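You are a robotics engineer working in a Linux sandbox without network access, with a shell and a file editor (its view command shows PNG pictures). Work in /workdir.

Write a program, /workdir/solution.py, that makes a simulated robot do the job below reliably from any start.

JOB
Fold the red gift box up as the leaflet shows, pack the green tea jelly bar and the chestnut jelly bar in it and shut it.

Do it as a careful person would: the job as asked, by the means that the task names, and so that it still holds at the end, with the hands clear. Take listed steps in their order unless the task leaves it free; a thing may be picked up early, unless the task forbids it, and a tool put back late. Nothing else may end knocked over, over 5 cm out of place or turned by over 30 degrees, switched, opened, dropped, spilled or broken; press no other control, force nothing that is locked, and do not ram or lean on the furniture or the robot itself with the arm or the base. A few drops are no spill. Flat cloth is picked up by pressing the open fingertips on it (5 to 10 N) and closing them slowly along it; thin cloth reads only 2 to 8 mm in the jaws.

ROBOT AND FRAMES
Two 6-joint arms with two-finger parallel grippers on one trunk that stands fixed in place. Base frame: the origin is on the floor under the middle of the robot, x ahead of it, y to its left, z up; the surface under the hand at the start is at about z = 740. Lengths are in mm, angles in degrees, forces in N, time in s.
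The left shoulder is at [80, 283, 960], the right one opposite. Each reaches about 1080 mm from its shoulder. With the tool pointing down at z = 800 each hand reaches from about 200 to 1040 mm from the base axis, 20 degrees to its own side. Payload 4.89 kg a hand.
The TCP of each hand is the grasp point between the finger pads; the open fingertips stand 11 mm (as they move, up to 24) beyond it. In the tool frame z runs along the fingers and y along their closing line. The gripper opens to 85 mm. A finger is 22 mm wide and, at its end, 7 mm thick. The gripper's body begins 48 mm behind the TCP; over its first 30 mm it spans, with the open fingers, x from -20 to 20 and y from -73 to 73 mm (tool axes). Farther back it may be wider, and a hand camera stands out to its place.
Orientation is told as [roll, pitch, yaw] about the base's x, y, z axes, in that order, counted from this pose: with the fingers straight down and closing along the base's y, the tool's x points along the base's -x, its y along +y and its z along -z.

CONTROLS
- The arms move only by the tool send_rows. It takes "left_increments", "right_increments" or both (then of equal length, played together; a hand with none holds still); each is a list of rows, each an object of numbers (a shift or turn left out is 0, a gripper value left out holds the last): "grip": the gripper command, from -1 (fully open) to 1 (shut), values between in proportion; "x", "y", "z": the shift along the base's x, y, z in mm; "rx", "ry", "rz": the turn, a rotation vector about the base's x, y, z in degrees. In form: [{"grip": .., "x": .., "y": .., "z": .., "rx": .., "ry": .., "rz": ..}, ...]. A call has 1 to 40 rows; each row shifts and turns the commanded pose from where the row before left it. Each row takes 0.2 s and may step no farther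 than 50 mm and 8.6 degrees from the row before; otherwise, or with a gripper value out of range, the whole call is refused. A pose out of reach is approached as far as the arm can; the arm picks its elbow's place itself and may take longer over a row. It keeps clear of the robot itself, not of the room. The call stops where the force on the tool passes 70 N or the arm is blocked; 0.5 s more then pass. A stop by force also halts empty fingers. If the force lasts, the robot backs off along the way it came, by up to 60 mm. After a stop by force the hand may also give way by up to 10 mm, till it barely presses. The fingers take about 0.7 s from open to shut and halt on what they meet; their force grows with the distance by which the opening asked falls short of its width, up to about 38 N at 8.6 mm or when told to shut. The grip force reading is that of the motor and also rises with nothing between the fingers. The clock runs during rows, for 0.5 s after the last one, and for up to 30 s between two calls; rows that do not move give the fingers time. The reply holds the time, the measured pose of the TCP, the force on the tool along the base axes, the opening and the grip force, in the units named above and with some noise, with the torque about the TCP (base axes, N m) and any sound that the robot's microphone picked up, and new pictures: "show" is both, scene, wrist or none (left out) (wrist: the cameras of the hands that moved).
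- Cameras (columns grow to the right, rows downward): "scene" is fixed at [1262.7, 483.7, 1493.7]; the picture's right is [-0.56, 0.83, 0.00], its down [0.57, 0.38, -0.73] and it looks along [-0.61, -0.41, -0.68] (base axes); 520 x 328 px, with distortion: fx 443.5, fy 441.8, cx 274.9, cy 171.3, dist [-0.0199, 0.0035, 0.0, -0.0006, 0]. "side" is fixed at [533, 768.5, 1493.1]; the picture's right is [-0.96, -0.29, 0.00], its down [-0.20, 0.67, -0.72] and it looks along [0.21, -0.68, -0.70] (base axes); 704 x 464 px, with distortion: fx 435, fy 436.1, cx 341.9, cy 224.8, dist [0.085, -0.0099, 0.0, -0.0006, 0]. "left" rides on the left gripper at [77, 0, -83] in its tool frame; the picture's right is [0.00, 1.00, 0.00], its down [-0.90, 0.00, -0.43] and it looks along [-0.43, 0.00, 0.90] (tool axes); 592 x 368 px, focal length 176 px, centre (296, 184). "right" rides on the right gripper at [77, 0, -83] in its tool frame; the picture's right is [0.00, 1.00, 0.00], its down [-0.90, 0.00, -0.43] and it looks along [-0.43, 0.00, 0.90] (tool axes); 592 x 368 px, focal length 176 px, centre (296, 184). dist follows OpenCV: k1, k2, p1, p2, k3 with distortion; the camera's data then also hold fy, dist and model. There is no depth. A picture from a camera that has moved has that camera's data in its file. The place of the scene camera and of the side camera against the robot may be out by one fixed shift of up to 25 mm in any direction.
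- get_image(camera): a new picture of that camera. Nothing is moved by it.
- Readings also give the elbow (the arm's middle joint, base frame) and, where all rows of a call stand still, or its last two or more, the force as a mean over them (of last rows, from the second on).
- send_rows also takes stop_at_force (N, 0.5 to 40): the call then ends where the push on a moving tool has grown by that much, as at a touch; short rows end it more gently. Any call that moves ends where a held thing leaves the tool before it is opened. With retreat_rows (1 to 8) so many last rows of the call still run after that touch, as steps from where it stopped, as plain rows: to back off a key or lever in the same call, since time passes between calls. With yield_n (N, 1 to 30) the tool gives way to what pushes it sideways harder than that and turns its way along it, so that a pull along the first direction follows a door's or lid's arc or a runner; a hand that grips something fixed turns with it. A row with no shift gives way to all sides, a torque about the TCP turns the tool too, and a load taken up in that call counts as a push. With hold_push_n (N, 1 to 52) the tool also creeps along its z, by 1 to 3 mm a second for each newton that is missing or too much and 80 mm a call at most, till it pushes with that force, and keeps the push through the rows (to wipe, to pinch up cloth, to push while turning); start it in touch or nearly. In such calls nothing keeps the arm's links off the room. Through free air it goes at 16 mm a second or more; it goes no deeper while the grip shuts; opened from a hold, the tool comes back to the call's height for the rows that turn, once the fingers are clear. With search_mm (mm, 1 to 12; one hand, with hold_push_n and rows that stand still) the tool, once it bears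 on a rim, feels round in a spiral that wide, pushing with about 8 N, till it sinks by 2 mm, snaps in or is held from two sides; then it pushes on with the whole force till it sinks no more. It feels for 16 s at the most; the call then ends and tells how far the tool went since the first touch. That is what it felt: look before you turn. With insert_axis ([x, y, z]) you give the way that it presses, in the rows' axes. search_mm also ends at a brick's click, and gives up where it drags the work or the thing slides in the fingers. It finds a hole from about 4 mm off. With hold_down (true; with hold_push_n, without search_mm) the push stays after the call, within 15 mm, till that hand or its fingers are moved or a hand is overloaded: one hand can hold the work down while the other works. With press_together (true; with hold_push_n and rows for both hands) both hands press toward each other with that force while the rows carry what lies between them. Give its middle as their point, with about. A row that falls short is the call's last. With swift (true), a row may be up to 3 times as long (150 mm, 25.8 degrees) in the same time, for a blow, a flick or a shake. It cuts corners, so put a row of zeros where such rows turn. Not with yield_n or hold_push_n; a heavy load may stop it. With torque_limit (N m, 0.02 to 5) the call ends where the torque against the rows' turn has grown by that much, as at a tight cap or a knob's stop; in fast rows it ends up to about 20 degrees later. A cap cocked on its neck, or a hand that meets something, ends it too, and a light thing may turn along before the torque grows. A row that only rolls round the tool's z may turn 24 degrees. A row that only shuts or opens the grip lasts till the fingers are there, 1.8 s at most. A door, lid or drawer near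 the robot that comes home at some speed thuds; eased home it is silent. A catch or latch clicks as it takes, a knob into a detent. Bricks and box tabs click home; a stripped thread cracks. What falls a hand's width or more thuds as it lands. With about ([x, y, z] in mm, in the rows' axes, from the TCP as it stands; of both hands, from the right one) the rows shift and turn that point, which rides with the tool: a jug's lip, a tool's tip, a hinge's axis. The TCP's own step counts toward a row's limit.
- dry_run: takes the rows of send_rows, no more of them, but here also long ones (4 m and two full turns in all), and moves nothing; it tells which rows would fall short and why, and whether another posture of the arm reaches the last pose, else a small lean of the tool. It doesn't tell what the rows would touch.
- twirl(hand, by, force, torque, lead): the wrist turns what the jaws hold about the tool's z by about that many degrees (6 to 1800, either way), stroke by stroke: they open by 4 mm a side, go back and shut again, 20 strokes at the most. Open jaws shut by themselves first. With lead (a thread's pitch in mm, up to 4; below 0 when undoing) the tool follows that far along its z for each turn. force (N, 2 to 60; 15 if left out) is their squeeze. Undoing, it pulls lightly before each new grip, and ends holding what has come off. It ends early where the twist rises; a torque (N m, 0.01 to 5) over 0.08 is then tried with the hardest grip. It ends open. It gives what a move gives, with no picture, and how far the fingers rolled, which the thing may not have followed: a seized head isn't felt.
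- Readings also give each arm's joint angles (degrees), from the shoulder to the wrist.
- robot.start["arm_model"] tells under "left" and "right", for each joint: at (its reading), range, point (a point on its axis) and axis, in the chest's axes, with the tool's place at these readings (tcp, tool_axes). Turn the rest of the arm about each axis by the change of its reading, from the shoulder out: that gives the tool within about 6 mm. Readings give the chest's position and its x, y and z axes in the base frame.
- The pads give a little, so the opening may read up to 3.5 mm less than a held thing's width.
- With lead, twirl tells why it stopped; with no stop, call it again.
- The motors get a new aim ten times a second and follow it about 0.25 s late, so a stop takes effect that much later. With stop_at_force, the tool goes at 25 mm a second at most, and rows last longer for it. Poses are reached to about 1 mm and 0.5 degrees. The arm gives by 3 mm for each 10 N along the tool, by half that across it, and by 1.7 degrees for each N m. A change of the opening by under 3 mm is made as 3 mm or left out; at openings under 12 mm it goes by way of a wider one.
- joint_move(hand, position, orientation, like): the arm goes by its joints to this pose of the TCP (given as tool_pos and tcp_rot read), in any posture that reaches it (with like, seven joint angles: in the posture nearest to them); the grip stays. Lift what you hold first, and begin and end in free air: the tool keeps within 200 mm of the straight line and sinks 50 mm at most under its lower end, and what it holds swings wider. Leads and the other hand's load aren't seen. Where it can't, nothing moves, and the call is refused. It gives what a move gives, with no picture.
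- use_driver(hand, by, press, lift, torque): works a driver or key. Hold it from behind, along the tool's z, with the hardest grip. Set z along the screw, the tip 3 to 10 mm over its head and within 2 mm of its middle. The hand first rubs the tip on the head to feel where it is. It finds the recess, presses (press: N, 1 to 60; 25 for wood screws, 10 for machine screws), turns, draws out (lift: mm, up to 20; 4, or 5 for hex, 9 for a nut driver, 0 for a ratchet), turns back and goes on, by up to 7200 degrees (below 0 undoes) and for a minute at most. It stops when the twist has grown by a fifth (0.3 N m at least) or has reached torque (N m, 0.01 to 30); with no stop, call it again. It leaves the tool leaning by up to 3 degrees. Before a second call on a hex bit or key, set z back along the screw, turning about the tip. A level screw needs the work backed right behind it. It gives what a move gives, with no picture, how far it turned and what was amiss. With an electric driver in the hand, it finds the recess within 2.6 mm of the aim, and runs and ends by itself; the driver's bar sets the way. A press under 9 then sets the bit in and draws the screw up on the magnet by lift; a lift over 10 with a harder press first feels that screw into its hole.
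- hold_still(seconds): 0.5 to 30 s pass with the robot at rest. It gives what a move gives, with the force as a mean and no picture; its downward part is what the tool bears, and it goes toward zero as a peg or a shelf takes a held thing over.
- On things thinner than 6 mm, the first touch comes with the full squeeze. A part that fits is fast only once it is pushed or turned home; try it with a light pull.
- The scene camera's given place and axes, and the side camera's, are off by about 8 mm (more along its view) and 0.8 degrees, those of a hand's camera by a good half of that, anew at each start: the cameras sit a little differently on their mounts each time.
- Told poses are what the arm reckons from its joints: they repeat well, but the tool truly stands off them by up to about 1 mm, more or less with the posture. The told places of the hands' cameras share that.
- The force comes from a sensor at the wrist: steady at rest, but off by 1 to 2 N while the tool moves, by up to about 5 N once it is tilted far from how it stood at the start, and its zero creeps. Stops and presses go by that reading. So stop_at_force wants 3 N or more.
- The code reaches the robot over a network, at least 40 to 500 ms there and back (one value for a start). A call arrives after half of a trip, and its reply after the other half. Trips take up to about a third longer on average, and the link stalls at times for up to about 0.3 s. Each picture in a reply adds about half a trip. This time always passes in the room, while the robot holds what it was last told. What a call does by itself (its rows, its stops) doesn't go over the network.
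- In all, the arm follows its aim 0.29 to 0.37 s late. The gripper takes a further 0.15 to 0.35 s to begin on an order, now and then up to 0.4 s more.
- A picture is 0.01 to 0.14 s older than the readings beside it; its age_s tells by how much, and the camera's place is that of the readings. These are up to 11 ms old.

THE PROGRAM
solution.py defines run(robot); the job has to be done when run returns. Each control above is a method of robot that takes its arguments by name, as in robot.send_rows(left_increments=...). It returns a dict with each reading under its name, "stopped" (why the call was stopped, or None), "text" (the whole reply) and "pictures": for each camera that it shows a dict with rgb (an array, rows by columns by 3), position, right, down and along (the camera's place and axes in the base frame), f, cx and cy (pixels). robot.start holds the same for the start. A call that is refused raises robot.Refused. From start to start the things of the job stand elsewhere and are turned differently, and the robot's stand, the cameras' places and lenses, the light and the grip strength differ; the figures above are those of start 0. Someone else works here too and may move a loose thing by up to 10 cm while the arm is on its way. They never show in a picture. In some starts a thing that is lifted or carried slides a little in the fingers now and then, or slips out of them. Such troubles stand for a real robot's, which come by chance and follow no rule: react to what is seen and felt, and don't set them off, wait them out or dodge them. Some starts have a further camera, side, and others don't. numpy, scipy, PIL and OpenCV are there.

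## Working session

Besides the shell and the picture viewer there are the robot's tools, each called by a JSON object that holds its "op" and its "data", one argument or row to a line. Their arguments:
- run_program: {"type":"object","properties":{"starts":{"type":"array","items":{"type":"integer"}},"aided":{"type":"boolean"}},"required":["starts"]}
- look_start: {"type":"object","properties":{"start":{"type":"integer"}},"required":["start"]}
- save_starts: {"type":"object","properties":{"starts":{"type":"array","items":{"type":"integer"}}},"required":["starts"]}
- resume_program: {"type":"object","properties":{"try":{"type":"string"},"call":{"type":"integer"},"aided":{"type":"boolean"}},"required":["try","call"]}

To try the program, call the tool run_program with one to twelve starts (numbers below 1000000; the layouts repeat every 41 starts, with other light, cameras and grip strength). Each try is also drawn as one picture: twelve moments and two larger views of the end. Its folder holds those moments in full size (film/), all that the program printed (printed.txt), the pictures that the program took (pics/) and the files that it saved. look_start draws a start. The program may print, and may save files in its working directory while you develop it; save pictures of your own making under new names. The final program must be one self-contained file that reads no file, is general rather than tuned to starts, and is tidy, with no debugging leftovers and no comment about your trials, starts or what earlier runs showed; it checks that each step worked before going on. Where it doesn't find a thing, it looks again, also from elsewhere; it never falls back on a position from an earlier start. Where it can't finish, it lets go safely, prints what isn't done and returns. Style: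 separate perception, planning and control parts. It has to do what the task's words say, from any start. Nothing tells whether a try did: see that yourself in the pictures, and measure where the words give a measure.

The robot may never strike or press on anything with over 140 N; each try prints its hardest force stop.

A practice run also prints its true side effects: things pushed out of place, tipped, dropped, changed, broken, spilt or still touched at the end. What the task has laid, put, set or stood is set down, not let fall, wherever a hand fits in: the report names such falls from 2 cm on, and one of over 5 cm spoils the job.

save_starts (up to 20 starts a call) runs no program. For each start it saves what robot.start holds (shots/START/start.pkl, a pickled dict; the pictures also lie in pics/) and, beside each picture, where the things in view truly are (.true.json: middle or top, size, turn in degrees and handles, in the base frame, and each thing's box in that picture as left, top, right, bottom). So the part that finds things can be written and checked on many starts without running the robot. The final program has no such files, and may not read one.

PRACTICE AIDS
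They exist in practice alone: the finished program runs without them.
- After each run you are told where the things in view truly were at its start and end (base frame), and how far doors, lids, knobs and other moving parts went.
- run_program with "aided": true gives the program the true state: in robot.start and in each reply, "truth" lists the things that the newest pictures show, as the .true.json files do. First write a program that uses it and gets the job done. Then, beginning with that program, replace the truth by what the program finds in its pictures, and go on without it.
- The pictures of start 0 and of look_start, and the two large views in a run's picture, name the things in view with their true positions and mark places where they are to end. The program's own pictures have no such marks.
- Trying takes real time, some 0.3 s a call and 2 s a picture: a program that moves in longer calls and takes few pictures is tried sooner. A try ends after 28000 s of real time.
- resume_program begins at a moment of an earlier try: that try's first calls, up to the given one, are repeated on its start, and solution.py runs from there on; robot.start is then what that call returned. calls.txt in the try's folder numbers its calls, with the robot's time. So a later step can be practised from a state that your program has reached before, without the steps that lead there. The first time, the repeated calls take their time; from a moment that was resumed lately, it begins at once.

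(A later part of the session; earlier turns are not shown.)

{"op": "run_program", "data": {
  "starts": [23,25,8,16,24,35,1,13],
  "aided": true
}}

```text
start 23: the program ran to its end; ended at 501 s after 282 calls; force stops 0; side effects: none; picture: runs/048_start23/film.png
truly, at the start (base frame, mm): red gift box middle [588.0, -44.0, 741.0], turned 21.0 degrees; green tea jelly bar middle [537.0, 356.0, 751.0], turned 33.0 degrees; red gift box inside top [588.0, -43.0, 742.0], turned 21.0 degrees; chestnut jelly bar middle [690.0, -316.0, 751.0], turned -154.0 degrees; red gift box inner wall middle [640.0, -182.0, 741.0], turned to -0.0 degrees (shut 90.0, open 0.0); red gift box left front ear middle [511.0, -171.0, 741.0], turned to -0.0 degrees (shut 90.0, open 0.0); red gift box wall top middle [630.0, -156.0, 741.0], turned to -0.0 degrees (shut 90.0, open 0.0); red gift box front wall middle [620.0, -129.0, 741.0], turned to -0.0 degrees (shut 90.0, open 0.0); red gift box lid flap middle [496.0, 200.0, 741.0], turned to -0.0 degrees (shut 90.0, open 0.0); red gift box right lid wing middle [625.0, 163.0, 741.0], turned to 0.0 degrees (shut 90.0, open 0.0); red gift box left side middle [478.0, -86.0, 741.0], turned to -0.0 degrees (shut 90.0, open 0.0); red gift box lid middle [525.0, 122.0, 741.0], turned to 0.0 degrees (shut 90.0, open 0.0); red gift box right front ear middle [730.0, -89.0, 741.0], turned to -0.0 degrees (shut 90.0, open 0.0); red gift box right back ear middle [666.0, 81.0, 741.0], turned to 0.0 degrees (shut 90.0, open 0.0); red gift box back wall middle [556.0, 41.0, 741.0], turned to -0.0 degrees (shut 90.0, open 0.0); red gift box left lid wing middle [424.0, 87.0, 741.0], turned to 0.0 degrees (shut 90.0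, open 0.0)
truly, at the end (base frame, mm): red gift box middle [443.0, -1.0, 741.0], turned -91.0 degrees; green tea jelly bar middle [537.0, 356.0, 751.0], turned 33.0 degrees; red gift box inside top [444.0, -1.0, 742.0], turned -91.0 degrees; chestnut jelly bar middle [690.0, -316.0, 751.0], turned -154.0 degrees; red gift box right back ear middle [506.0, -69.0, 770.0], turned to 86.3 degrees (shut 90.0, open 0.0); red gift box left back ear middle [507.0, 64.0, 770.0], turned to 88.9 degrees (shut 90.0, open 0.0); red gift box left side middle [445.0, 93.0, 767.0], turned to 83.1 degrees (shut 90.0, open 0.0); red gift box right side middle [441.0, -96.0, 767.0], turned to 82.7 degrees (shut 90.0, open 0.0); red gift box left front ear middle [381.0, 65.0, 770.0], turned to 88.5 degrees (shut 90.0, open 0.0); red gift box right front ear middle [379.0, -66.0, 770.0], turned to 88.5 degrees (shut 90.0, open 0.0); red gift box inner wall middle [372.0, 0.0, 795.0], turned to 52.0 degrees (shut 90.0, open 0.0); red gift box right lid wing middle [622.0, -112.0, 741.0], turned to 0.5 degrees (shut 90.0, open 0.0); red gift box back wall middle [534.0, -3.0, 741.0], turned to 0.0 degrees (shut 90.0, open 0.0); red gift box left lid wing middle [626.0, 102.0, 741.0], turned to 0.4 degrees (shut 90.0, open 0.0); red gift box wall top middle [347.0, 0.0, 784.0], turned to 56.9 degrees (shut 90.0, open 0.0); red gift box front wall middle [362.0, 0.0, 761.0], turned to 51.6 degrees (shut 90.0, open 0.0)
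truly, parts that move: red gift box inner wall turns from 90 (shut) to 0 (open) degrees: -0 at the start, -0.2 to 91.9 on the way, 52 at the end; red gift box left front ear turns from 90 (shut) to 0 (open) degrees: -0 at the start, -33.3 to 137.8 on the way, 88.5 at the end; red gift box wall top turns from 90 (shut) to 0 (open) degrees: -0 at the start, -0 to 100 on the way, 56.9 at the end; red gift box front wall turns from 90 (shut) to 0 (open) degrees: -0 at the start, -0.1 to 90.5 on the way, 51.6 at the end; red gift box lid flap turns from 90 (shut) to 0 (open) degrees: -0 at the start, -0 to -0 on the way, -0 at the end; red gift box right lid wing turns from 90 (shut) to 0 (open) degrees: 0 at the start, 0 to 0.5 on the way, 0.5 at the end; red gift box left side turns from 90 (shut) to 0 (open) degrees: -0 at the start, -0 to 90.4 on the way, 83.1 at the end; red gift box lid turns from 90 (shut) to 0 (open) degrees: 0 at the start, -0.6 to 0.2 on the way, -0 at the end
FAILED 6 fold the front wall over and lock its tabs it did not work in several tries call 282

start 25: the program ran to its end; ended at 655 s after 312 calls; force stops 0; side effects: none; picture: runs/048_start25/film.png
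truly, at the start (base frame, mm): red gift box middle [749.0, -32.0, 741.0], turned 96.0 degrees; green tea jelly bar middle [897.0, 218.0, 751.0], turned 148.0 degrees; red gift box inside top [747.0, -32.0, 742.0], turned 96.0 degrees; chestnut jelly bar middle [660.0, -280.0, 751.0], turned 87.0 degrees; red gift box left lid wing middle [580.0, -158.0, 741.0], turned to 0.0 degrees (shut 90.0, open 0.0); red gift box left back ear middle [671.0, -158.0, 741.0], turned to 0.0 degrees (shut 90.0, open 0.0); red gift box left side middle [761.0, -149.0, 741.0], turned to -0.0 degrees (shut 90.0, open 0.0); red gift box lid middle [572.0, -51.0, 741.0], turned to -0.0 degrees (shut 90.0, open 0.0); red gift box back wall middle [658.0, -42.0, 741.0], turned to -0.0 degrees (shut 90.0, open 0.0); red gift box lid flap middle [489.0, -60.0, 741.0], turned to -0.0 degrees (shut 90.0, open 0.0); red gift box left front ear middle [852.0, -139.0, 741.0], turned to -0.0 degrees (shut 90.0, open 0.0)
truly, at the end (base frame, mm): red gift box middle [560.0, -2.0, 741.0], turned -94.0 degrees; green tea jelly bar middle [569.0, 36.0, 753.0], turned -93.0 degrees; red gift box inside top [562.0, -2.0, 742.0], turned -94.0 degrees; chestnut jelly bar middle [557.0, -33.0, 753.0], turned 86.0 degrees; red gift box right back ear middle [618.0, -70.0, 767.0], turned to 89.6 degrees (shut 90.0, open 0.0); red gift box left back ear middle [628.0, 57.0, 767.0], turned to 89.6 degrees (shut 90.0, open 0.0); red gift box left lid wing middle [570.0, 86.0, 772.0], turned to 88.0 degrees (shut 90.0, open 0.0); red gift box left side middle [568.0, 89.0, 767.0], turned to 89.3 degrees (shut 90.0, open 0.0); red gift box right lid wing middle [556.0, -90.0, 772.0], turned to 88.0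 degrees (shut 90.0, open 0.0); red gift box right side middle [553.0, -93.0, 767.0], turned to 89.3 degrees (shut 90.0, open 0.0); red gift box back wall middle [626.0, -7.0, 767.0], turned to 87.7 degrees (shut 90.0, open 0.0)
truly, parts that move: red gift box left lid wing turns from 90 (shut) to 0 (open) degrees: 0 at the start, 0 to 88 on the way, 88 at the end; red gift box left back ear turns from 90 (shut) to 0 (open) degrees: 0 at the start, -35 to 89.6 on the way, 89.6 at the end; red gift box left side turns from 90 (shut) to 0 (open) degrees: -0 at the start, -0 to 89.3 on the way, 89.3 at the end; red gift box lid turns from 90 (shut) to 0 (open) degrees: -0 at the start, -1.4 to 93.1 on the way, 93.1 at the end; red gift box back wall turns from 90 (shut) to 0 (open) degrees: -0 at the start, -0.1 to 90.6 on the way, 87.7 at the end; red gift box lid flap turns from 90 (shut) to 0 (open) degrees: -0 at the start, -0 to 110.1 on the way, 86.8 at the end; red gift box left front ear turns from 90 (shut) to 0 (open) degrees: -0 at the start, -32.7 to 140.1 on the way, 89.6 at the end; red gift box right lid wing turns from 90 (shut) to 0 (open) degrees: 0 at the start, 0 to 90.2 on the way, 88 at the end

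start 8: the program ran to its end; ended at 528 s after 268 calls; force stops 0; side effects: none; picture: runs/048_start8/film.png
truly, at the start (base frame, mm): red gift box middle [569.0, -59.0, 741.0], turned -92.0 degrees; green tea jelly bar middle [668.0, 280.0, 751.0], turned -47.0 degrees; red gift box inside top [570.0, -59.0, 742.0], turned -92.0 degrees; chestnut jelly bar middle [671.0, -312.0, 751.0], turned 141.0 degrees; red gift box right back ear middle [655.0, -179.0, 741.0], turned to 0.0 degrees (shut 90.0, open 0.0); red gift box right side middle [565.0, -176.0, 741.0], turned to -0.0 degrees (shut 90.0, open 0.0); red gift box left side middle [572.0, 58.0, 741.0], turned to -0.0 degrees (shut 90.0, open 0.0); red gift box left back ear middle [662.0, 55.0, 741.0], turned to 0.0 degrees (shut 90.0, open 0.0); red gift box right lid wing middle [746.0, -172.0, 741.0], turned to 0.0 degrees (shut 90.0, open 0.0); red gift box left front ear middle [481.0, 60.0, 741.0], turned to -0.0 degrees (shut 90.0, open 0.0); red gift box right front ear middle [474.0, -173.0, 741.0], turned to -0.0 degrees (shut 90.0, open 0.0); red gift box left lid wing middle [753.0, 42.0, 741.0], turned to 0.0 degrees (shut 90.0, open 0.0); red gift box back wall middle [659.0, -62.0, 741.0], turned to -0.0 degrees (shut 90.0, open 0.0); red gift box lid middle [746.0, -65.0, 741.0], turned to 0.0 degrees (shut 90.0, open 0.0); red gift box front wall middle [478.0, -57.0, 741.0], turned to -0.0 degrees (shut 90.0, open 0.0); red gift box wall top middle [450.0, -56.0, 741.0], turned to -0.0 degrees (shut 90.0, open 0.0)
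truly, at the end (base frame, mm): red gift box middle [565.0, -1.0, 741.0], turned -93.0 degrees; green tea jelly bar middle [572.0, 33.0, 753.0], turned -93.0 degrees; red gift box inside top [567.0, -1.0, 742.0], turned -93.0 degrees; chestnut jelly bar middle [564.0, -34.0, 753.0], turned 87.0 degrees; red gift box right lid wing middle [562.0, -89.0, 773.0], turned to 88.0 degrees (shut 90.0, open 0.0); red gift box left lid wing middle [573.0, 87.0, 773.0], turned to 88.0 degrees (shut 90.0, open 0.0); red gift box right side middle [560.0, -92.0, 767.0], turned to 89.2 degrees (shut 90.0, open 0.0); red gift box left side middle [571.0, 90.0, 767.0], turned to 89.2 degrees (shut 90.0, open 0.0); red gift box right back ear middle [624.0, -68.0, 767.0], turned to 90.0 degrees (shut 90.0, open 0.0); red gift box left front ear middle [507.0, 65.0, 767.0], turned to 89.6 degrees (shut 90.0, open 0.0); red gift box left back ear middle [631.0, 59.0, 767.0], turned to 90.0 degrees (shut 90.0, open 0.0); red gift box lid middle [571.0, -1.0, 793.0], turned to 92.2 degrees (shut 90.0, open 0.0); red gift box right front ear middle [499.0, -59.0, 767.0], turned to 89.6 degrees (shut 90.0, open 0.0); red gift box wall top middle [503.0, 3.0, 793.0], turned to 86.3 degrees (shut 90.0, open 0.0); red gift box lid flap middle [509.0, 3.0, 770.0], turned to 87.7 degrees (shut 90.0, open 0.0); red gift box back wall middle [631.0, -5.0, 767.0], turned to 88.1 degrees (shut 90.0, open 0.0)
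truly, parts that move: red gift box right back ear turns from 90 (shut) to 0 (open) degrees: 0 at the start, -31.4 to 95.1 on the way, 90 at the end; red gift box right side turns from 90 (shut) to 0 (open) degrees: -0 at the start, -0 to 89.2 on the way, 89.2 at the end; red gift box left side turns from 90 (shut) to 0 (open) degrees: -0 at the start, -0.1 to 89.2 on the way, 89.2 at the end; red gift box left back ear turns from 90 (shut) to 0 (open) degrees: 0 at the start, -34.1 to 90.2 on the way, 90 at the end; red gift box right lid wing turns from 90 (shut) to 0 (open) degrees: 0 at the start, 0 to 90 on the way, 88 at the end; red gift box left front ear turns from 90 (shut) to 0 (open) degrees: -0 at the start, -32.4 to 140 on the way, 89.6 at the end; red gift box right front ear turns from 90 (shut) to 0 (open) degrees: -0 at the start, -31.4 to 170 on the way, 89.6 at the end; red gift box left lid wing turns from 90 (shut) to 0 (open) degrees: 0 at the start, 0 to 88 on the way, 88 at the end

start 16: the program ran to its end; ended at 557 s after 284 calls; force stops 0; side effects: none; picture: runs/048_start16/film.png
truly, at the start (base frame, mm): red gift box middle [652.0, -103.0, 741.0], turned 175.0 degrees; green tea jelly bar middle [778.0, 272.0, 751.0], turned -6.0 degrees; red gift box inside top [652.0, -104.0, 742.0], turned 175.0 degrees; chestnut jelly bar middle [565.0, -388.0, 753.0], turned -122.0 degrees; red gift box lid middle [636.0, -280.0, 741.0], turned to 0.0 degrees (shut 90.0, open 0.0); red gift box lid flap middle [628.0, -363.0, 741.0], turned to -0.1 degrees (shut 90.0, open 0.0); red gift box back wall middle [644.0, -194.0, 741.0], turned to -0.0 degrees (shut 90.0, open 0.0); red gift box left lid wing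 middle [742.0, -294.0, 741.0], turned to 0.0 degrees (shut 90.0, open 0.0); red gift box right lid wing middle [529.0, -274.0, 741.0], turned to 0.0 degrees (shut 90.0, open 0.0); red gift box left back ear middle [760.0, -204.0, 741.0], turned to 0.0 degrees (shut 90.0, open 0.0); red gift box right back ear middle [528.0, -182.0, 741.0], turned to 0.0 degrees (shut 90.0, open 0.0); red gift box left side middle [769.0, -114.0, 741.0], turned to -0.0 degrees (shut 90.0, open 0.0); red gift box right side middle [536.0, -92.0, 741.0], turned to 0.0 degrees (shut 90.0, open 0.0); red gift box front wall middle [661.0, -13.0, 741.0], turned to -0.0 degrees (shut 90.0, open 0.0); red gift box left front ear middle [777.0, -23.0, 741.0], turned to -0.0 degrees (shut 90.0, open 0.0); red gift box right front ear middle [545.0, -1.0, 741.0], turned to 0.0 degrees (shut 90.0, open 0.0)
truly, at the end (base frame, mm): red gift box middle [568.0, 3.0, 741.0], turned -89.0 degrees; red gift box inside top [569.0, 3.0, 742.0], turned -89.0 degrees; chestnut jelly bar middle [568.0, -32.0, 753.0], turned -90.0 degrees; red gift box left lid wing middle [569.0, 91.0, 773.0], turned to 88.0 degrees (shut 90.0, open 0.0); red gift box right lid wing middle [571.0, -85.0, 773.0], turned to 88.0 degrees (shut 90.0, open 0.0); red gift box left side middle [567.0, 94.0, 767.0], turned to 89.3 degrees (shut 90.0, open 0.0); red gift box right side middle [569.0, -89.0, 767.0], turned to 89.3 degrees (shut 90.0, open 0.0); red gift box left back ear middle [630.0, 67.0, 767.0], turned to 89.6 degrees (shut 90.0, open 0.0); red gift box left front ear middle [505.0, 64.0, 767.0], turned to 89.6 degrees (shut 90.0, open 0.0); red gift box lid middle [574.0, 3.0, 792.0], turned to 92.6 degrees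 (shut 90.0, open 0.0); red gift box right back ear middle [631.0, -60.0, 767.0], turned to 89.6 degrees (shut 90.0, open 0.0); red gift box right front ear middle [506.0, -60.0, 767.0], turned to 89.6 degrees (shut 90.0, open 0.0); red gift box wall top middle [505.0, 2.0, 793.0], turned to 85.9 degrees (shut 90.0, open 0.0); red gift box lid flap middle [512.0, 2.0, 770.0], turned to 87.2 degrees (shut 90.0, open 0.0); red gift box back wall middle [634.0, 3.0, 767.0], turned to 87.7 degrees (shut 90.0, open 0.0); red gift box inner wall middle [508.0, 2.0, 768.0], turned to 93.3 degrees (shut 90.0, open 0.0)
truly, parts that move: red gift box lid turns from 90 (shut) to 0 (open) degrees: 0 at the start, -1.4 to 92.6 on the way, 92.6 at the end; red gift box lid flap turns from 90 (shut) to 0 (open) degrees: -0.1 at the start, -0.2 to 105 on the way, 87.2 at the end; red gift box back wall turns from 90 (shut) to 0 (open) degrees: -0 at the start, -0.2 to 90.6 on the way, 87.7 at the end; red gift box left lid wing turns from 90 (shut) to 0 (open) degrees: 0 at the start, 0 to 88 on the way, 88 at the end; red gift box right lid wing turns from 90 (shut) to 0 (open) degrees: 0 at the start, 0 to 89.6 on the way, 88 at the end; red gift box left back ear turns from 90 (shut) to 0 (open) degrees: 0 at the start, -35.5 to 90.5 on the way, 89.6 at the end; red gift box right back ear turns from 90 (shut) to 0 (open) degrees: 0 at the start, -33.7 to 96.4 on the way, 89.6 at the end; red gift box left side turns from 90 (shut) to 0 (open) degrees: -0 at the start, -0 to 89.3 on the way, 89.3 at the end

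start 24: the program ran to its end; ended at 161 s after 73 calls; force stops 0; side effects: none; picture: runs/048_start24/film.png
truly, at the start (base frame, mm): red gift box middle [822.0, 107.0, 741.0], turned 146.0 degrees; green tea jelly bar middle [810.0, 412.0, 751.0], turned -32.0 degrees; red gift box inside top [821.0, 106.0, 742.0], turned 146.0 degrees; chestnut jelly bar middle [808.0, -269.0, 751.0], turned 24.0 degrees; red gift box lid flap middle [676.0, -109.0, 741.0], turned to -0.0 degrees (shut 90.0, open 0.0); red gift box left lid wing middle [809.0, -103.0, 741.0], turned to 0.0 degrees (shut 90.0, open 0.0); red gift box lid middle [722.0, -40.0, 741.0], turned to 0.0 degrees (shut 90.0, open 0.0); red gift box right side middle [725.0, 173.0, 741.0], turned to -0.0 degrees (shut 90.0, open 0.0); red gift box right front ear middle [777.0, 248.0, 741.0], turned to -0.0 degrees (shut 90.0, open 0.0); red gift box right lid wing middle [632.0, 17.0, 741.0], turned to 0.0 degrees (shut 90.0, open 0.0); red gift box right back ear middle [675.0, 98.0, 741.0], turned to 0.0 degrees (shut 90.0, open 0.0); red gift box left back ear middle [868.0, -33.0, 741.0], turned to 0.0 degrees (shut 90.0, open 0.0); red gift box back wall middle [771.0, 32.0, 741.0], turned to -0.0 degrees (shut 90.0, open 0.0)
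truly, at the end (base frame, mm): red gift box middle [791.0, 97.0, 741.0], turned 174.0 degrees; green tea jelly bar middle [810.0, 412.0, 751.0], turned -32.0 degrees; red gift box inside top [791.0, 96.0, 742.0], turned 174.0 degrees; chestnut jelly bar middle [831.0, -327.0, 751.0], turned -90.0 degrees; red gift box wall top middle [804.0, 215.0, 741.0], turned to 1.0 degrees (shut 90.0, open 0.0); red gift box inner wall middle [806.0, 243.0, 742.0], turned to 0.0 degrees (shut 90.0, open 0.0); red gift box front wall middle [801.0, 187.0, 741.0], turned to 0.0 degrees (shut 90.0, open 0.0); red gift box lid flap middle [765.0, -162.0, 741.0], turned to 0.0 degrees (shut 90.0, open 0.0); red gift box right front ear middle [685.0, 200.0, 741.0], turned to 0.0 degrees (shut 90.0, open 0.0); red gift box lid middle [773.0, -80.0, 741.0], turned to 0.1 degrees (shut 90.0, open 0.0); red gift box left front ear middle [917.0, 176.0, 741.0], turned to 0.1 degrees (shut 90.0, open 0.0); red gift box right side middle [675.0, 109.0, 741.0], turned to -0.0 degrees (shut 90.0, open 0.0); red gift box left lid wing middle [879.0, -94.0, 741.0], turned to 0.3 degrees (shut 90.0, open 0.0); red gift box right lid wing middle [666.0, -72.0, 741.0], turned to 0.3 degrees (shut 90.0, open 0.0); red gift box left side middle [908.0, 85.0, 741.0], turned to 0.1 degrees (shut 90.0, open 0.0); red gift box back wall middle [782.0, 7.0, 741.0], turned to -0.1 degrees (shut 90.0, open 0.0)
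truly, parts that move: red gift box lid flap turns from 90 (shut) to 0 (open) degrees: -0 at the start, -0 to -0 on the way, 0 at the end; red gift box left lid wing turns from 90 (shut) to 0 (open) degrees: 0 at the start, 0 to 0.3 on the way, 0.3 at the end; red gift box lid turns from 90 (shut) to 0 (open) degrees: 0 at the start, 0 to 0.1 on the way, 0.1 at the end; red gift box right side turns from 90 (shut) to 0 (open) degrees: -0 at the start, -0 to -0 on the way, -0 at the end; red gift box right front ear turns from 90 (shut) to 0 (open) degrees: -0 at the start, -0 to 0.1 on the way, 0 at the end; red gift box right lid wing turns from 90 (shut) to 0 (open) degrees: 0 at the start, 0 to 0.3 on the way, 0.3 at the end; red gift box right back ear turns from 90 (shut) to 0 (open) degrees: 0 at the start, 0 to 0.1 on the way, 0.1 at the end; red gift box left back ear turns from 90 (shut) to 0 (open) degrees: 0 at the start, 0 to 0.1 on the way, 0.1 at the end
Backing off: the arm cannot get there: row 16 (row 16: joint 3 at its end (1 is at the shoulder); short by 13.0 mm and 8.0 degrees)
Backing off: the arm cannot get there: row 16 (row 16: joint 3 at its end (1 is at the shoulder); short by 9.0 mm and 5.0 degrees)
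Backing off: the arm cannot get there: row 16 (row 16: joint 3 at its end (1 is at the shoulder); short by 9.0 mm and 5.0 degrees)
Backing off: the arm cannot get there: row 16 (row 16: joint 3 at its end (1 is at the shoulder); short by 9.0 mm and 5.0 degrees)
Backing off: the arm cannot get there: row 16 (row 16: joint 3 at its end (1 is at the shoulder); short by 9.0 mm and 5.0 degrees)
Backing off: the arm cannot get there: row 16 (row 16: joint 3 at its end (1 is at the shoulder); short by 5.0 mm and 3.0 degrees)
FAILED 1 lay the blank square to the robot it did not work in several tries call 73

start 35: the program ran to its end; ended at 659 s after 292 calls; force stops 0; side effects: none; picture: runs/048_start35/film.png
truly, at the start (base frame, mm): red gift box middle [789.0, -78.0, 741.0], turned 165.0 degrees; green tea jelly bar middle [681.0, 325.0, 751.0], turned 137.0 degrees; red gift box inside top [788.0, -80.0, 742.0], turned 165.0 degrees; chestnut jelly bar middle [727.0, -337.0, 753.0], turned 178.0 degrees; red gift box right lid wing middle [639.0, -226.0, 741.0], turned to 0.0 degrees (shut 90.0, open 0.0); red gift box right back ear middle [653.0, -136.0, 741.0], turned to 0.0 degrees (shut 90.0, open 0.0); red gift box right front ear middle [699.0, 40.0, 741.0], turned to -0.0 degrees (shut 90.0, open 0.0); red gift box lid flap middle [722.0, -330.0, 741.0], turned to -0.0 degrees (shut 90.0, open 0.0); red gift box lid middle [743.0, -250.0, 741.0], turned to -0.0 degrees (shut 90.0, open 0.0); red gift box right side middle [675.0, -48.0, 741.0], turned to -0.0 degrees (shut 90.0, open 0.0); red gift box back wall middle [765.0, -166.0, 741.0], turned to -0.0 degrees (shut 90.0, open 0.0); red gift box inner wall middle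 [826.0, 64.0, 741.0], turned to -0.0 degrees (shut 90.0, open 0.0); red gift box wall top middle [819.0, 37.0, 741.0], turned to -0.0 degrees (shut 90.0, open 0.0); red gift box front wall middle [812.0, 9.0, 741.0], turned to -0.0 degrees (shut 90.0, open 0.0); red gift box left lid wing middle [846.0, -281.0, 741.0], turned to 0.0 degrees (shut 90.0, open 0.0)
truly, at the end (base frame, mm): red gift box middle [563.0, -1.0, 741.0], turned -88.0 degrees; green tea jelly bar middle [564.0, 35.0, 753.0], turned 93.0 degrees; red gift box inside top [564.0, -1.0, 742.0], turned -88.0 degrees; chestnut jelly bar middle [566.0, -34.0, 753.0], turned 92.0 degrees; red gift box right back ear middle [627.0, -62.0, 767.0], turned to 89.5 degrees (shut 90.0, open 0.0); red gift box left back ear middle [624.0, 65.0, 767.0], turned to 89.5 degrees (shut 90.0, open 0.0); red gift box right lid wing middle [568.0, -89.0, 773.0], turned to 88.0 degrees (shut 90.0, open 0.0); red gift box left lid wing middle [563.0, 87.0, 773.0], turned to 88.0 degrees (shut 90.0, open 0.0); red gift box right side middle [566.0, -92.0, 767.0], turned to 89.2 degrees (shut 90.0, open 0.0); red gift box left side middle [560.0, 91.0, 767.0], turned to 89.2 degrees (shut 90.0, open 0.0); red gift box lid middle [569.0, -1.0, 793.0], turned to 92.3 degrees (shut 90.0, open 0.0); red gift box back wall middle [629.0, 1.0, 767.0], turned to 87.7 degrees (shut 90.0, open 0.0)
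truly, parts that move: red gift box right lid wing turns from 90 (shut) to 0 (open) degrees: 0 at the start, 0 to 89.8 on the way, 88 at the end; red gift box right back ear turns from 90 (shut) to 0 (open) degrees: 0 at the start, -32.9 to 95.6 on the way, 89.5 at the end; red gift box right front ear turns from 90 (shut) to 0 (open) degrees: -0 at the start, -32.1 to 140 on the way, 89.6 at the end; red gift box lid flap turns from 90 (shut) to 0 (open) degrees: -0 at the start, -0 to 108.8 on the way, 87.5 at the end; red gift box lid turns from 90 (shut) to 0 (open) degrees: -0 at the start, -1.3 to 92.3 on the way, 92.3 at the end; red gift box right side turns from 90 (shut) to 0 (open) degrees: -0 at the start, -0 to 89.2 on the way, 89.2 at the end; red gift box back wall turns from 90 (shut) to 0 (open) degrees: -0 at the start, -0.1 to 90.6 on the way, 87.7 at the end; red gift box inner wall turns from 90 (shut) to 0 (open) degrees: -0 at the start, -0 to 125.5 on the way, 92.5 at the end

start 1: the program ran to its end; ended at 607 s after 329 calls; force stops 0; side effects: gift chestnut was dropped, not set down; chestnut jelly bar was let fall 6 cm into its place; picture: runs/048_start1/film.png
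truly, at the start (base frame, mm): red gift box middle [577.0, -79.0, 741.0], turned 119.0 degrees; green tea jelly bar middle [592.0, 279.0, 751.0], turned -162.0 degrees; red gift box inside top [576.0, -79.0, 742.0], turned 119.0 degrees; chestnut jelly bar middle [812.0, -312.0, 751.0], turned 91.0 degrees; red gift box left back ear middle [555.0, -224.0, 741.0], turned to 0.0 degrees (shut 90.0, open 0.0); red gift box left side middle [634.0, -181.0, 741.0], turned to -0.0 degrees (shut 90.0, open 0.0); red gift box left lid wing middle [470.0, -260.0, 741.0], turned to 0.0 degrees (shut 90.0, open 0.0); red gift box back wall middle [498.0, -122.0, 741.0], turned to -0.0 degrees (shut 90.0, open 0.0); red gift box lid middle [422.0, -164.0, 741.0], turned to 0.0 degrees (shut 90.0, open 0.0); red gift box left front ear middle [714.0, -137.0, 741.0], turned to -0.0 degrees (shut 90.0, open 0.0); red gift box lid flap middle [349.0, -204.0, 741.0], turned to -0.0 degrees (shut 90.0, open 0.0); red gift box front wall middle [657.0, -35.0, 741.0], turned to -0.0 degrees (shut 90.0, open 0.0); red gift box right front ear middle [602.0, 68.0, 741.0], turned to -0.0 degrees (shut 90.0, open 0.0); red gift box wall top middle [682.0, -21.0, 741.0], turned to -0.0 degrees (shut 90.0, open 0.0); red gift box right back ear middle [442.0, -19.0, 741.0], turned to 0.0 degrees (shut 90.0, open 0.0); red gift box right lid wing middle [367.0, -72.0, 741.0], turned to 0.0 degrees (shut 90.0, open 0.0)
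truly, at the end (base frame, mm): red gift box middle [528.0, 79.0, 753.0], turned -107.0 degrees; green tea jelly bar middle [535.0, 120.0, 760.0], turned -104.0 degrees; red gift box inside top [529.0, 79.0, 754.0], turned -107.0 degrees; chestnut jelly bar middle [565.0, -40.0, 751.0], turned 90.0 degrees; red gift box lid middle [533.0, 85.0, 805.0], turned to 89.7 degrees (shut 90.0, open 0.0); red gift box wall top middle [470.0, 104.0, 805.0], turned to 84.4 degrees (shut 90.0, open 0.0); red gift box left lid wing middle [554.0, 167.0, 773.0], turned to 88.0 degrees (shut 90.0, open 0.0); red gift box left side middle [555.0, 169.0, 767.0], turned to 89.2 degrees (shut 90.0, open 0.0); red gift box left back ear middle [606.0, 125.0, 770.0], turned to 92.1 degrees (shut 90.0, open 0.0); red gift box left front ear middle [487.0, 159.0, 771.0], turned to 89.6 degrees (shut 90.0, open 0.0); red gift box lid flap middle [474.0, 99.0, 783.0], turned to 90.6 degrees (shut 90.0, open 0.0); red gift box inner wall middle [472.0, 99.0, 780.0], turned to 94.8 degrees (shut 90.0, open 0.0); red gift box back wall middle [591.0, 64.0, 779.0], turned to 90.4 degrees (shut 90.0, open 0.0); red gift box front wall middle [467.0, 101.0, 779.0], turned to 89.5 degrees (shut 90.0, open 0.0); red gift box right back ear middle [570.0, 4.0, 787.0], turned to 90.0 degrees (shut 90.0, open 0.0); red gift box right lid wing middle [504.0, -1.0, 797.0], turned to 88.1 degrees (shut 90.0, open 0.0)
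truly, parts that move: red gift box left back ear turns from 90 (shut) to 0 (open) degrees: 0 at the start, -36.7 to 110.5 on the way, 92.1 at the end; red gift box left side turns from 90 (shut) to 0 (open) degrees: -0 at the start, -0 to 89.5 on the way, 89.2 at the end; red gift box left lid wing turns from 90 (shut) to 0 (open) degrees: 0 at the start, 0 to 88 on the way, 88 at the end; red gift box back wall turns from 90 (shut) to 0 (open) degrees: -0 at the start, -0.1 to 91.2 on the way, 90.4 at the end; red gift box lid turns from 90 (shut) to 0 (open) degrees: 0 at the start, -1.6 to 89.7 on the way, 89.7 at the end; red gift box left front ear turns from 90 (shut) to 0 (open) degrees: -0 at the start, -33.4 to 140.5 on the way, 89.6 at the end; red gift box lid flap turns from 90 (shut) to 0 (open) degrees: -0 at the start, -0 to 141.8 on the way, 90.6 at the end; red gift box front wall turns from 90 (shut) to 0 (open) degrees: -0 at the start, -0.1 to 90.6 on the way, 89.5 at the end
Backing off: the arm met something: stopped in row 18 (right hand): the held thing left the tool; the commanded pose is now the measured one

start 13: the program ran to its end; ended at 118 s after 57 calls; force stops 0; side effects: none; picture: runs/048_start13/film.png
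truly, at the start (base frame, mm): red gift box middle [805.0, -89.0, 741.0], turned -6.0 degrees; green tea jelly bar middle [847.0, 365.0, 751.0], turned -87.0 degrees; red gift box inside top [805.0, -88.0, 742.0], turned -6.0 degrees; chestnut jelly bar middle [743.0, -345.0, 751.0], turned 71.0 degrees; red gift box left front ear middle [680.0, -169.0, 741.0], turned to -0.0 degrees (shut 90.0, open 0.0); red gift box inner wall middle [790.0, -236.0, 741.0], turned to -0.0 degrees (shut 90.0, open 0.0); red gift box wall top middle [793.0, -208.0, 741.0], turned to -0.0 degrees (shut 90.0, open 0.0); red gift box front wall middle [796.0, -180.0, 741.0], turned to -0.0 degrees (shut 90.0, open 0.0); red gift box left side middle [688.0, -78.0, 741.0], turned to -0.0 degrees (shut 90.0, open 0.0); red gift box left lid wing middle [716.0, 101.0, 741.0], turned to 0.0 degrees (shut 90.0, open 0.0); red gift box left back ear middle [697.0, 12.0, 741.0], turned to 0.0 degrees (shut 90.0, open 0.0); red gift box lid flap middle [830.0, 170.0, 741.0], turned to -0.0 degrees (shut 90.0, open 0.0); red gift box right front ear middle [912.0, -192.0, 741.0], turned to -0.0 degrees (shut 90.0, open 0.0); red gift box lid middle [822.0, 88.0, 741.0], turned to 0.0 degrees (shut 90.0, open 0.0); red gift box back wall middle [814.0, 1.0, 741.0], turned to -0.0 degrees (shut 90.0, open 0.0); red gift box right side middle [921.0, -101.0, 741.0], turned to -0.0 degrees (shut 90.0, open 0.0)
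truly, at the end (base frame, mm): red gift box middle [805.0, -89.0, 741.0], turned -6.0 degrees; green tea jelly bar middle [847.0, 365.0, 751.0], turned -87.0 degrees; red gift box inside top [805.0, -88.0, 742.0], turned -6.0 degrees; chestnut jelly bar middle [743.0, -345.0, 751.0], turned 71.0 degrees; red gift box inner wall middle [790.0, -236.0, 741.0], turned to -0.0 degrees (shut 90.0, open 0.0); red gift box left front ear middle [680.0, -169.0, 741.0], turned to -0.0 degrees (shut 90.0, open 0.0); red gift box wall top middle [793.0, -208.0, 741.0], turned to -0.0 degrees (shut 90.0, open 0.0); red gift box front wall middle [796.0, -180.0, 741.0], turned to -0.0 degrees (shut 90.0, open 0.0); red gift box lid flap middle [830.0, 170.0, 741.0], turned to 0.0 degrees (shut 90.0, open 0.0); red gift box left lid wing middle [716.0, 101.0, 741.0], turned to 0.0 degrees (shut 90.0, open 0.0); red gift box left side middle [688.0, -78.0, 741.0], turned to 0.0 degrees (shut 90.0, open 0.0); red gift box lid middle [822.0, 88.0, 741.0], turned to -0.0 degrees (shut 90.0, open 0.0); red gift box right front ear middle [912.0, -192.0, 741.0], turned to -0.0 degrees (shut 90.0, open 0.0); red gift box left back ear middle [697.0, 12.0, 741.0], turned to 0.0 degrees (shut 90.0, open 0.0)
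truly, parts that move: red gift box left front ear turns from 90 (shut) to 0 (open) degrees: -0 at the start, -0 to -0 on the way, -0 at the end; red gift box inner wall turns from 90 (shut) to 0 (open) degrees: -0 at the start, -0 to -0 on the way, -0 at the end; red gift box wall top turns from 90 (shut) to 0 (open) degrees: -0 at the start, -0 to -0 on the way, -0 at the end; red gift box front wall turns from 90 (shut) to 0 (open) degrees: -0 at the start, -0 to -0 on the way, -0 at the end; red gift box left side turns from 90 (shut) to 0 (open) degrees: -0 at the start, -0 to -0 on the way, 0 at the end; red gift box left lid wing turns from 90 (shut) to 0 (open) degrees: 0 at the start, 0 to 0 on the way, 0 at the end; red gift box left back ear turns from 90 (shut) to 0 (open) degrees: 0 at the start, 0 to 0 on the way, 0 at the end; red gift box lid flap turns from 90 (shut) to 0 (open) degrees: -0 at the start, -0 to -0 on the way, 0 at the end
Backing off: the arm cannot get there: row 15 (row 15: joint 3 at its end (1 is at the shoulder); short by 12.0 mm and 6.0 degrees)
Backing off: the arm cannot get there: row 15 (row 15: joint 3 at its end (1 is at the shoulder); short by 11.0 mm and 5.0 degrees)
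Backing off: the arm cannot get there: row 15 (row 15: joint 3 at its end (1 is at the shoulder); short by 11.0 mm and 5.0 degrees)
Backing off: the arm cannot get there: row 15 (row 15: joint 3 at its end (1 is at the shoulder); short by 11.0 mm and 6.0 degrees)
Backing off: the arm cannot get there: row 15 (row 15: joint 3 at its end (1 is at the shoulder); short by 11.0 mm and 5.0 degrees)
Backing off: the arm cannot get there: row 15 (row 15: joint 3 at its end (1 is at the shoulder); short by 9.0 mm and 4.0 degrees)
Backing off: the arm cannot get there: row 15 (row 15: joint 3 at its end (1 is at the shoulder); short by 10.0 mm and 5.0 degrees)
Backing off: the arm cannot get there: row 15 (row 15: joint 3 at its end (1 is at the shoulder); short by 11.0 mm and 5.0 degrees)
FAILED 1 lay the blank square to the robot it did not work in several tries call 57
```

```bash
cd /workdir; ls; ls runs | tail -12; wc -l src/*.py dev/*
```

```text
__pycache__
dev
pics
runs
shots
solution.py
src
start0
047_start25
047_start31
047_start34
047_start8
048_start1
048_start13
048_start16
048_start23
048_start24
048_start25
048_start35
048_start8
     61 src/10_base.py
     63 src/20_shapes.py
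    281 src/30_sight.py
    290 src/40_plan.py
    129 src/50_hands.py
    491 src/60_job.py
     17 src/70_run.py
    226 dev/70_tray_aided_v1.py
    226 dev/70_tray_aided_v2.py
     15 dev/arm.py
      2 dev/build.sh
     24 dev/common.py
     69 dev/dbg.py
     17 dev/geo.py
     30 dev/handview.py
     58 dev/lib0.py
   4824 dev/m1.png
   4624 dev/m2.png
      6 dev/mk.sh
      4 dev/mkt.sh
     17 dev/mosaic.py
     12 dev/ortho.py
     29 dev/sheet.py
      0 dev/src_046
      6 dev/sub.py
     17 dev/t_looks.py
     15 dev/t_mask.py
     37 dev/t_perc.py
     24 dev/t_reach.py
      9 dev/t_table.py
  11623 totalwc: dev/src_046: Is a directory
```

```bash
cd /workdir; cat src/10_base.py src/20_shapes.py
```

```text
"""Folds the red gift box, packs the two jelly bars in it and shuts it.

Parts: the shapes of the things, perception, planning, control, and the job that ties them together.
Lengths are in mm, angles in degrees, forces in N.
"""
import re

import cv2
import numpy as np
from scipy import ndimage
from scipy.spatial.transform import Rotation

HAND = {-1: "left", 1: "right"}         # by side: the sign of x in the box frame
UP = np.array([0.0, 0.0, 1.0])
DOWN = np.diag([-1.0, 1.0, -1.0])       # tool axes at roll = pitch = yaw = 0
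ROUGH_TABLE_HEIGHT = 740.0              # until it is seen and felt
GIVE = 0.3                              # mm for each N along the tool


class Failed(Exception):
    """A step did not work."""


def vec(*values):
    return np.array(values, float)


def sin(degrees):
    return np.sin(np.radians(degrees))


def cos(degrees):
    return np.cos(np.radians(degrees))


def wrap(degrees, period=360.0):
    return (degrees + period / 2) % period - period / 2


def turn(degrees):
    """Rotation matrix about z."""
    return vec((cos(degrees), -sin(degrees), 0), (sin(degrees), cos(degrees), 0), (0, 0, 1))


class Frame:
    """A level frame: origin in base coordinates and yaw."""

    def __init__(self, origin, yaw):
        self.origin, self.yaw = np.array(origin, float), float(yaw)
        self.axes = turn(yaw)

    def to_base(self, points):
        return np.asarray(points, float) @ self.axes.T + self.origin

    def from_base(self, points):
        return (np.asarray(points, float) - self.origin) @ self.axes

    def pose(self, point, axes, tool_point, *gap):
        """The TCP pose that puts tool_point at point, with the jaws' opening if one is given."""
        axes = self.axes @ axes
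        return (self.to_base(point) - axes @ tool_point, axes, *gap)


# ======================================================================================
# The things. Box frame: origin under the middle of the box's floor, x to its right,
# y toward the lid, z up. A fold's angle is 0 when flat and grows as it is folded in.
# ======================================================================================

CARD = 1.5
BAR = vec(52, 100, 23)
BARS = {-1: ("green tea jelly bar", "green"), 1: ("chestnut jelly bar", "yellow")}


def _across(*half):
    """An outline that is the same on both sides, from its right half."""
    return list(half) + [(-x, y) for x, y in reversed(half)]


# name: (the panel it hangs on, a point of its crease, the way it lies from there, its outline when flat)
PANELS = {
    "floor": (None, (0, 0), (0, 0), _across((91, -64.5), (91, 64.5))),
    "front wall": ("floor", (0, -64.5), (0, -1), _across((91, -116.5), (91, -64.5))),
    "wall top": ("front wall", (0, -116.5), (0, -1), _across((88.5, -121.5), (91, -116.5))),
    "inner wall": ("wall top", (0, -121.5), (0, -1), _across((86.3, -172), (88.5, -121.5))),
    "back wall": ("floor", (0, 64.5), (0, 1), _across((91, 64.5), (91, 116.6))),
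    "lid": ("back wall", (0, 116.6), (0, 1), _across((87.5, 116.6), (87.5, 238.7))),
    "flap": ("lid", (0, 238.7), (0, 1), _across((84.7, 238.7), (71.5, 283.5))),
}
for _side, _name in HAND.items():
    for _panel, (_parent, *_plan) in {
        "side": ("floor", (91, 0), (1, 0), (91, -62.25), (143, -62.25), (143, 62.25), (91, 62.25)),
        "front ear": (_name + " side", (0, -62.25), (0, -1),
                      (92.5, -122.7), (132.7, -122.7), (142, -101), (142, -62.25), (92.5, -62.25)),
        "back ear": (_name + " side", (0, 62.25), (0, 1),
                     (92.5, 62.25), (142, 62.25), (142, 98), (132.7, 119.5), (92.5, 119.5)),
        "wing": ("lid", (87.5, 0), (1, 0), (87.5, 120), (103, 125.5), (114, 137), (124, 152), (133.5, 174),
                 (133.5, 216.7), (87.5, 235.3)),
        "tab": ("inner wall", (0, -172), (0, -1), (33, -173.7), (67, -173.7), (67, -165), (33, -165)),
    }.items():
        _crease, _way, *_outline = [(_side * x, y) for x, y in _plan]
        PANELS[f"{_name} {_panel}"] = (_parent, _crease, _way, _outline)


def slab(outline, thickness):
    return vec(*[(x, y, z) for z in (0, thickness) for x, y in outline])


def box_parts(folds):
    """The corners of each panel in the box frame, for the angles of the folds."""
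    placed, parts = {None: (np.eye(3), np.zeros(3))}, []
    for name, (parent, crease, (dx, dy), outline) in PANELS.items():
        axes, shift = placed[parent]
        if folds.get(name):
            hinge = vec(*crease, CARD / 2)
            bend = Rotation.from_rotvec(folds[name] * vec(dy, -dx, 0), degrees=True).as_matrix()
            axes, shift = axes @ bend, shift + axes @ (hinge - bend @ hinge)
        placed[name] = axes, shift
        parts.append(slab(outline, CARD) @ axes.T + shift)
    return parts


def bar_parts(_folds=None):
    x, y = BAR[:2] / 2
    return [slab(_across((x, -y), (x, y)), BAR[2])]
```

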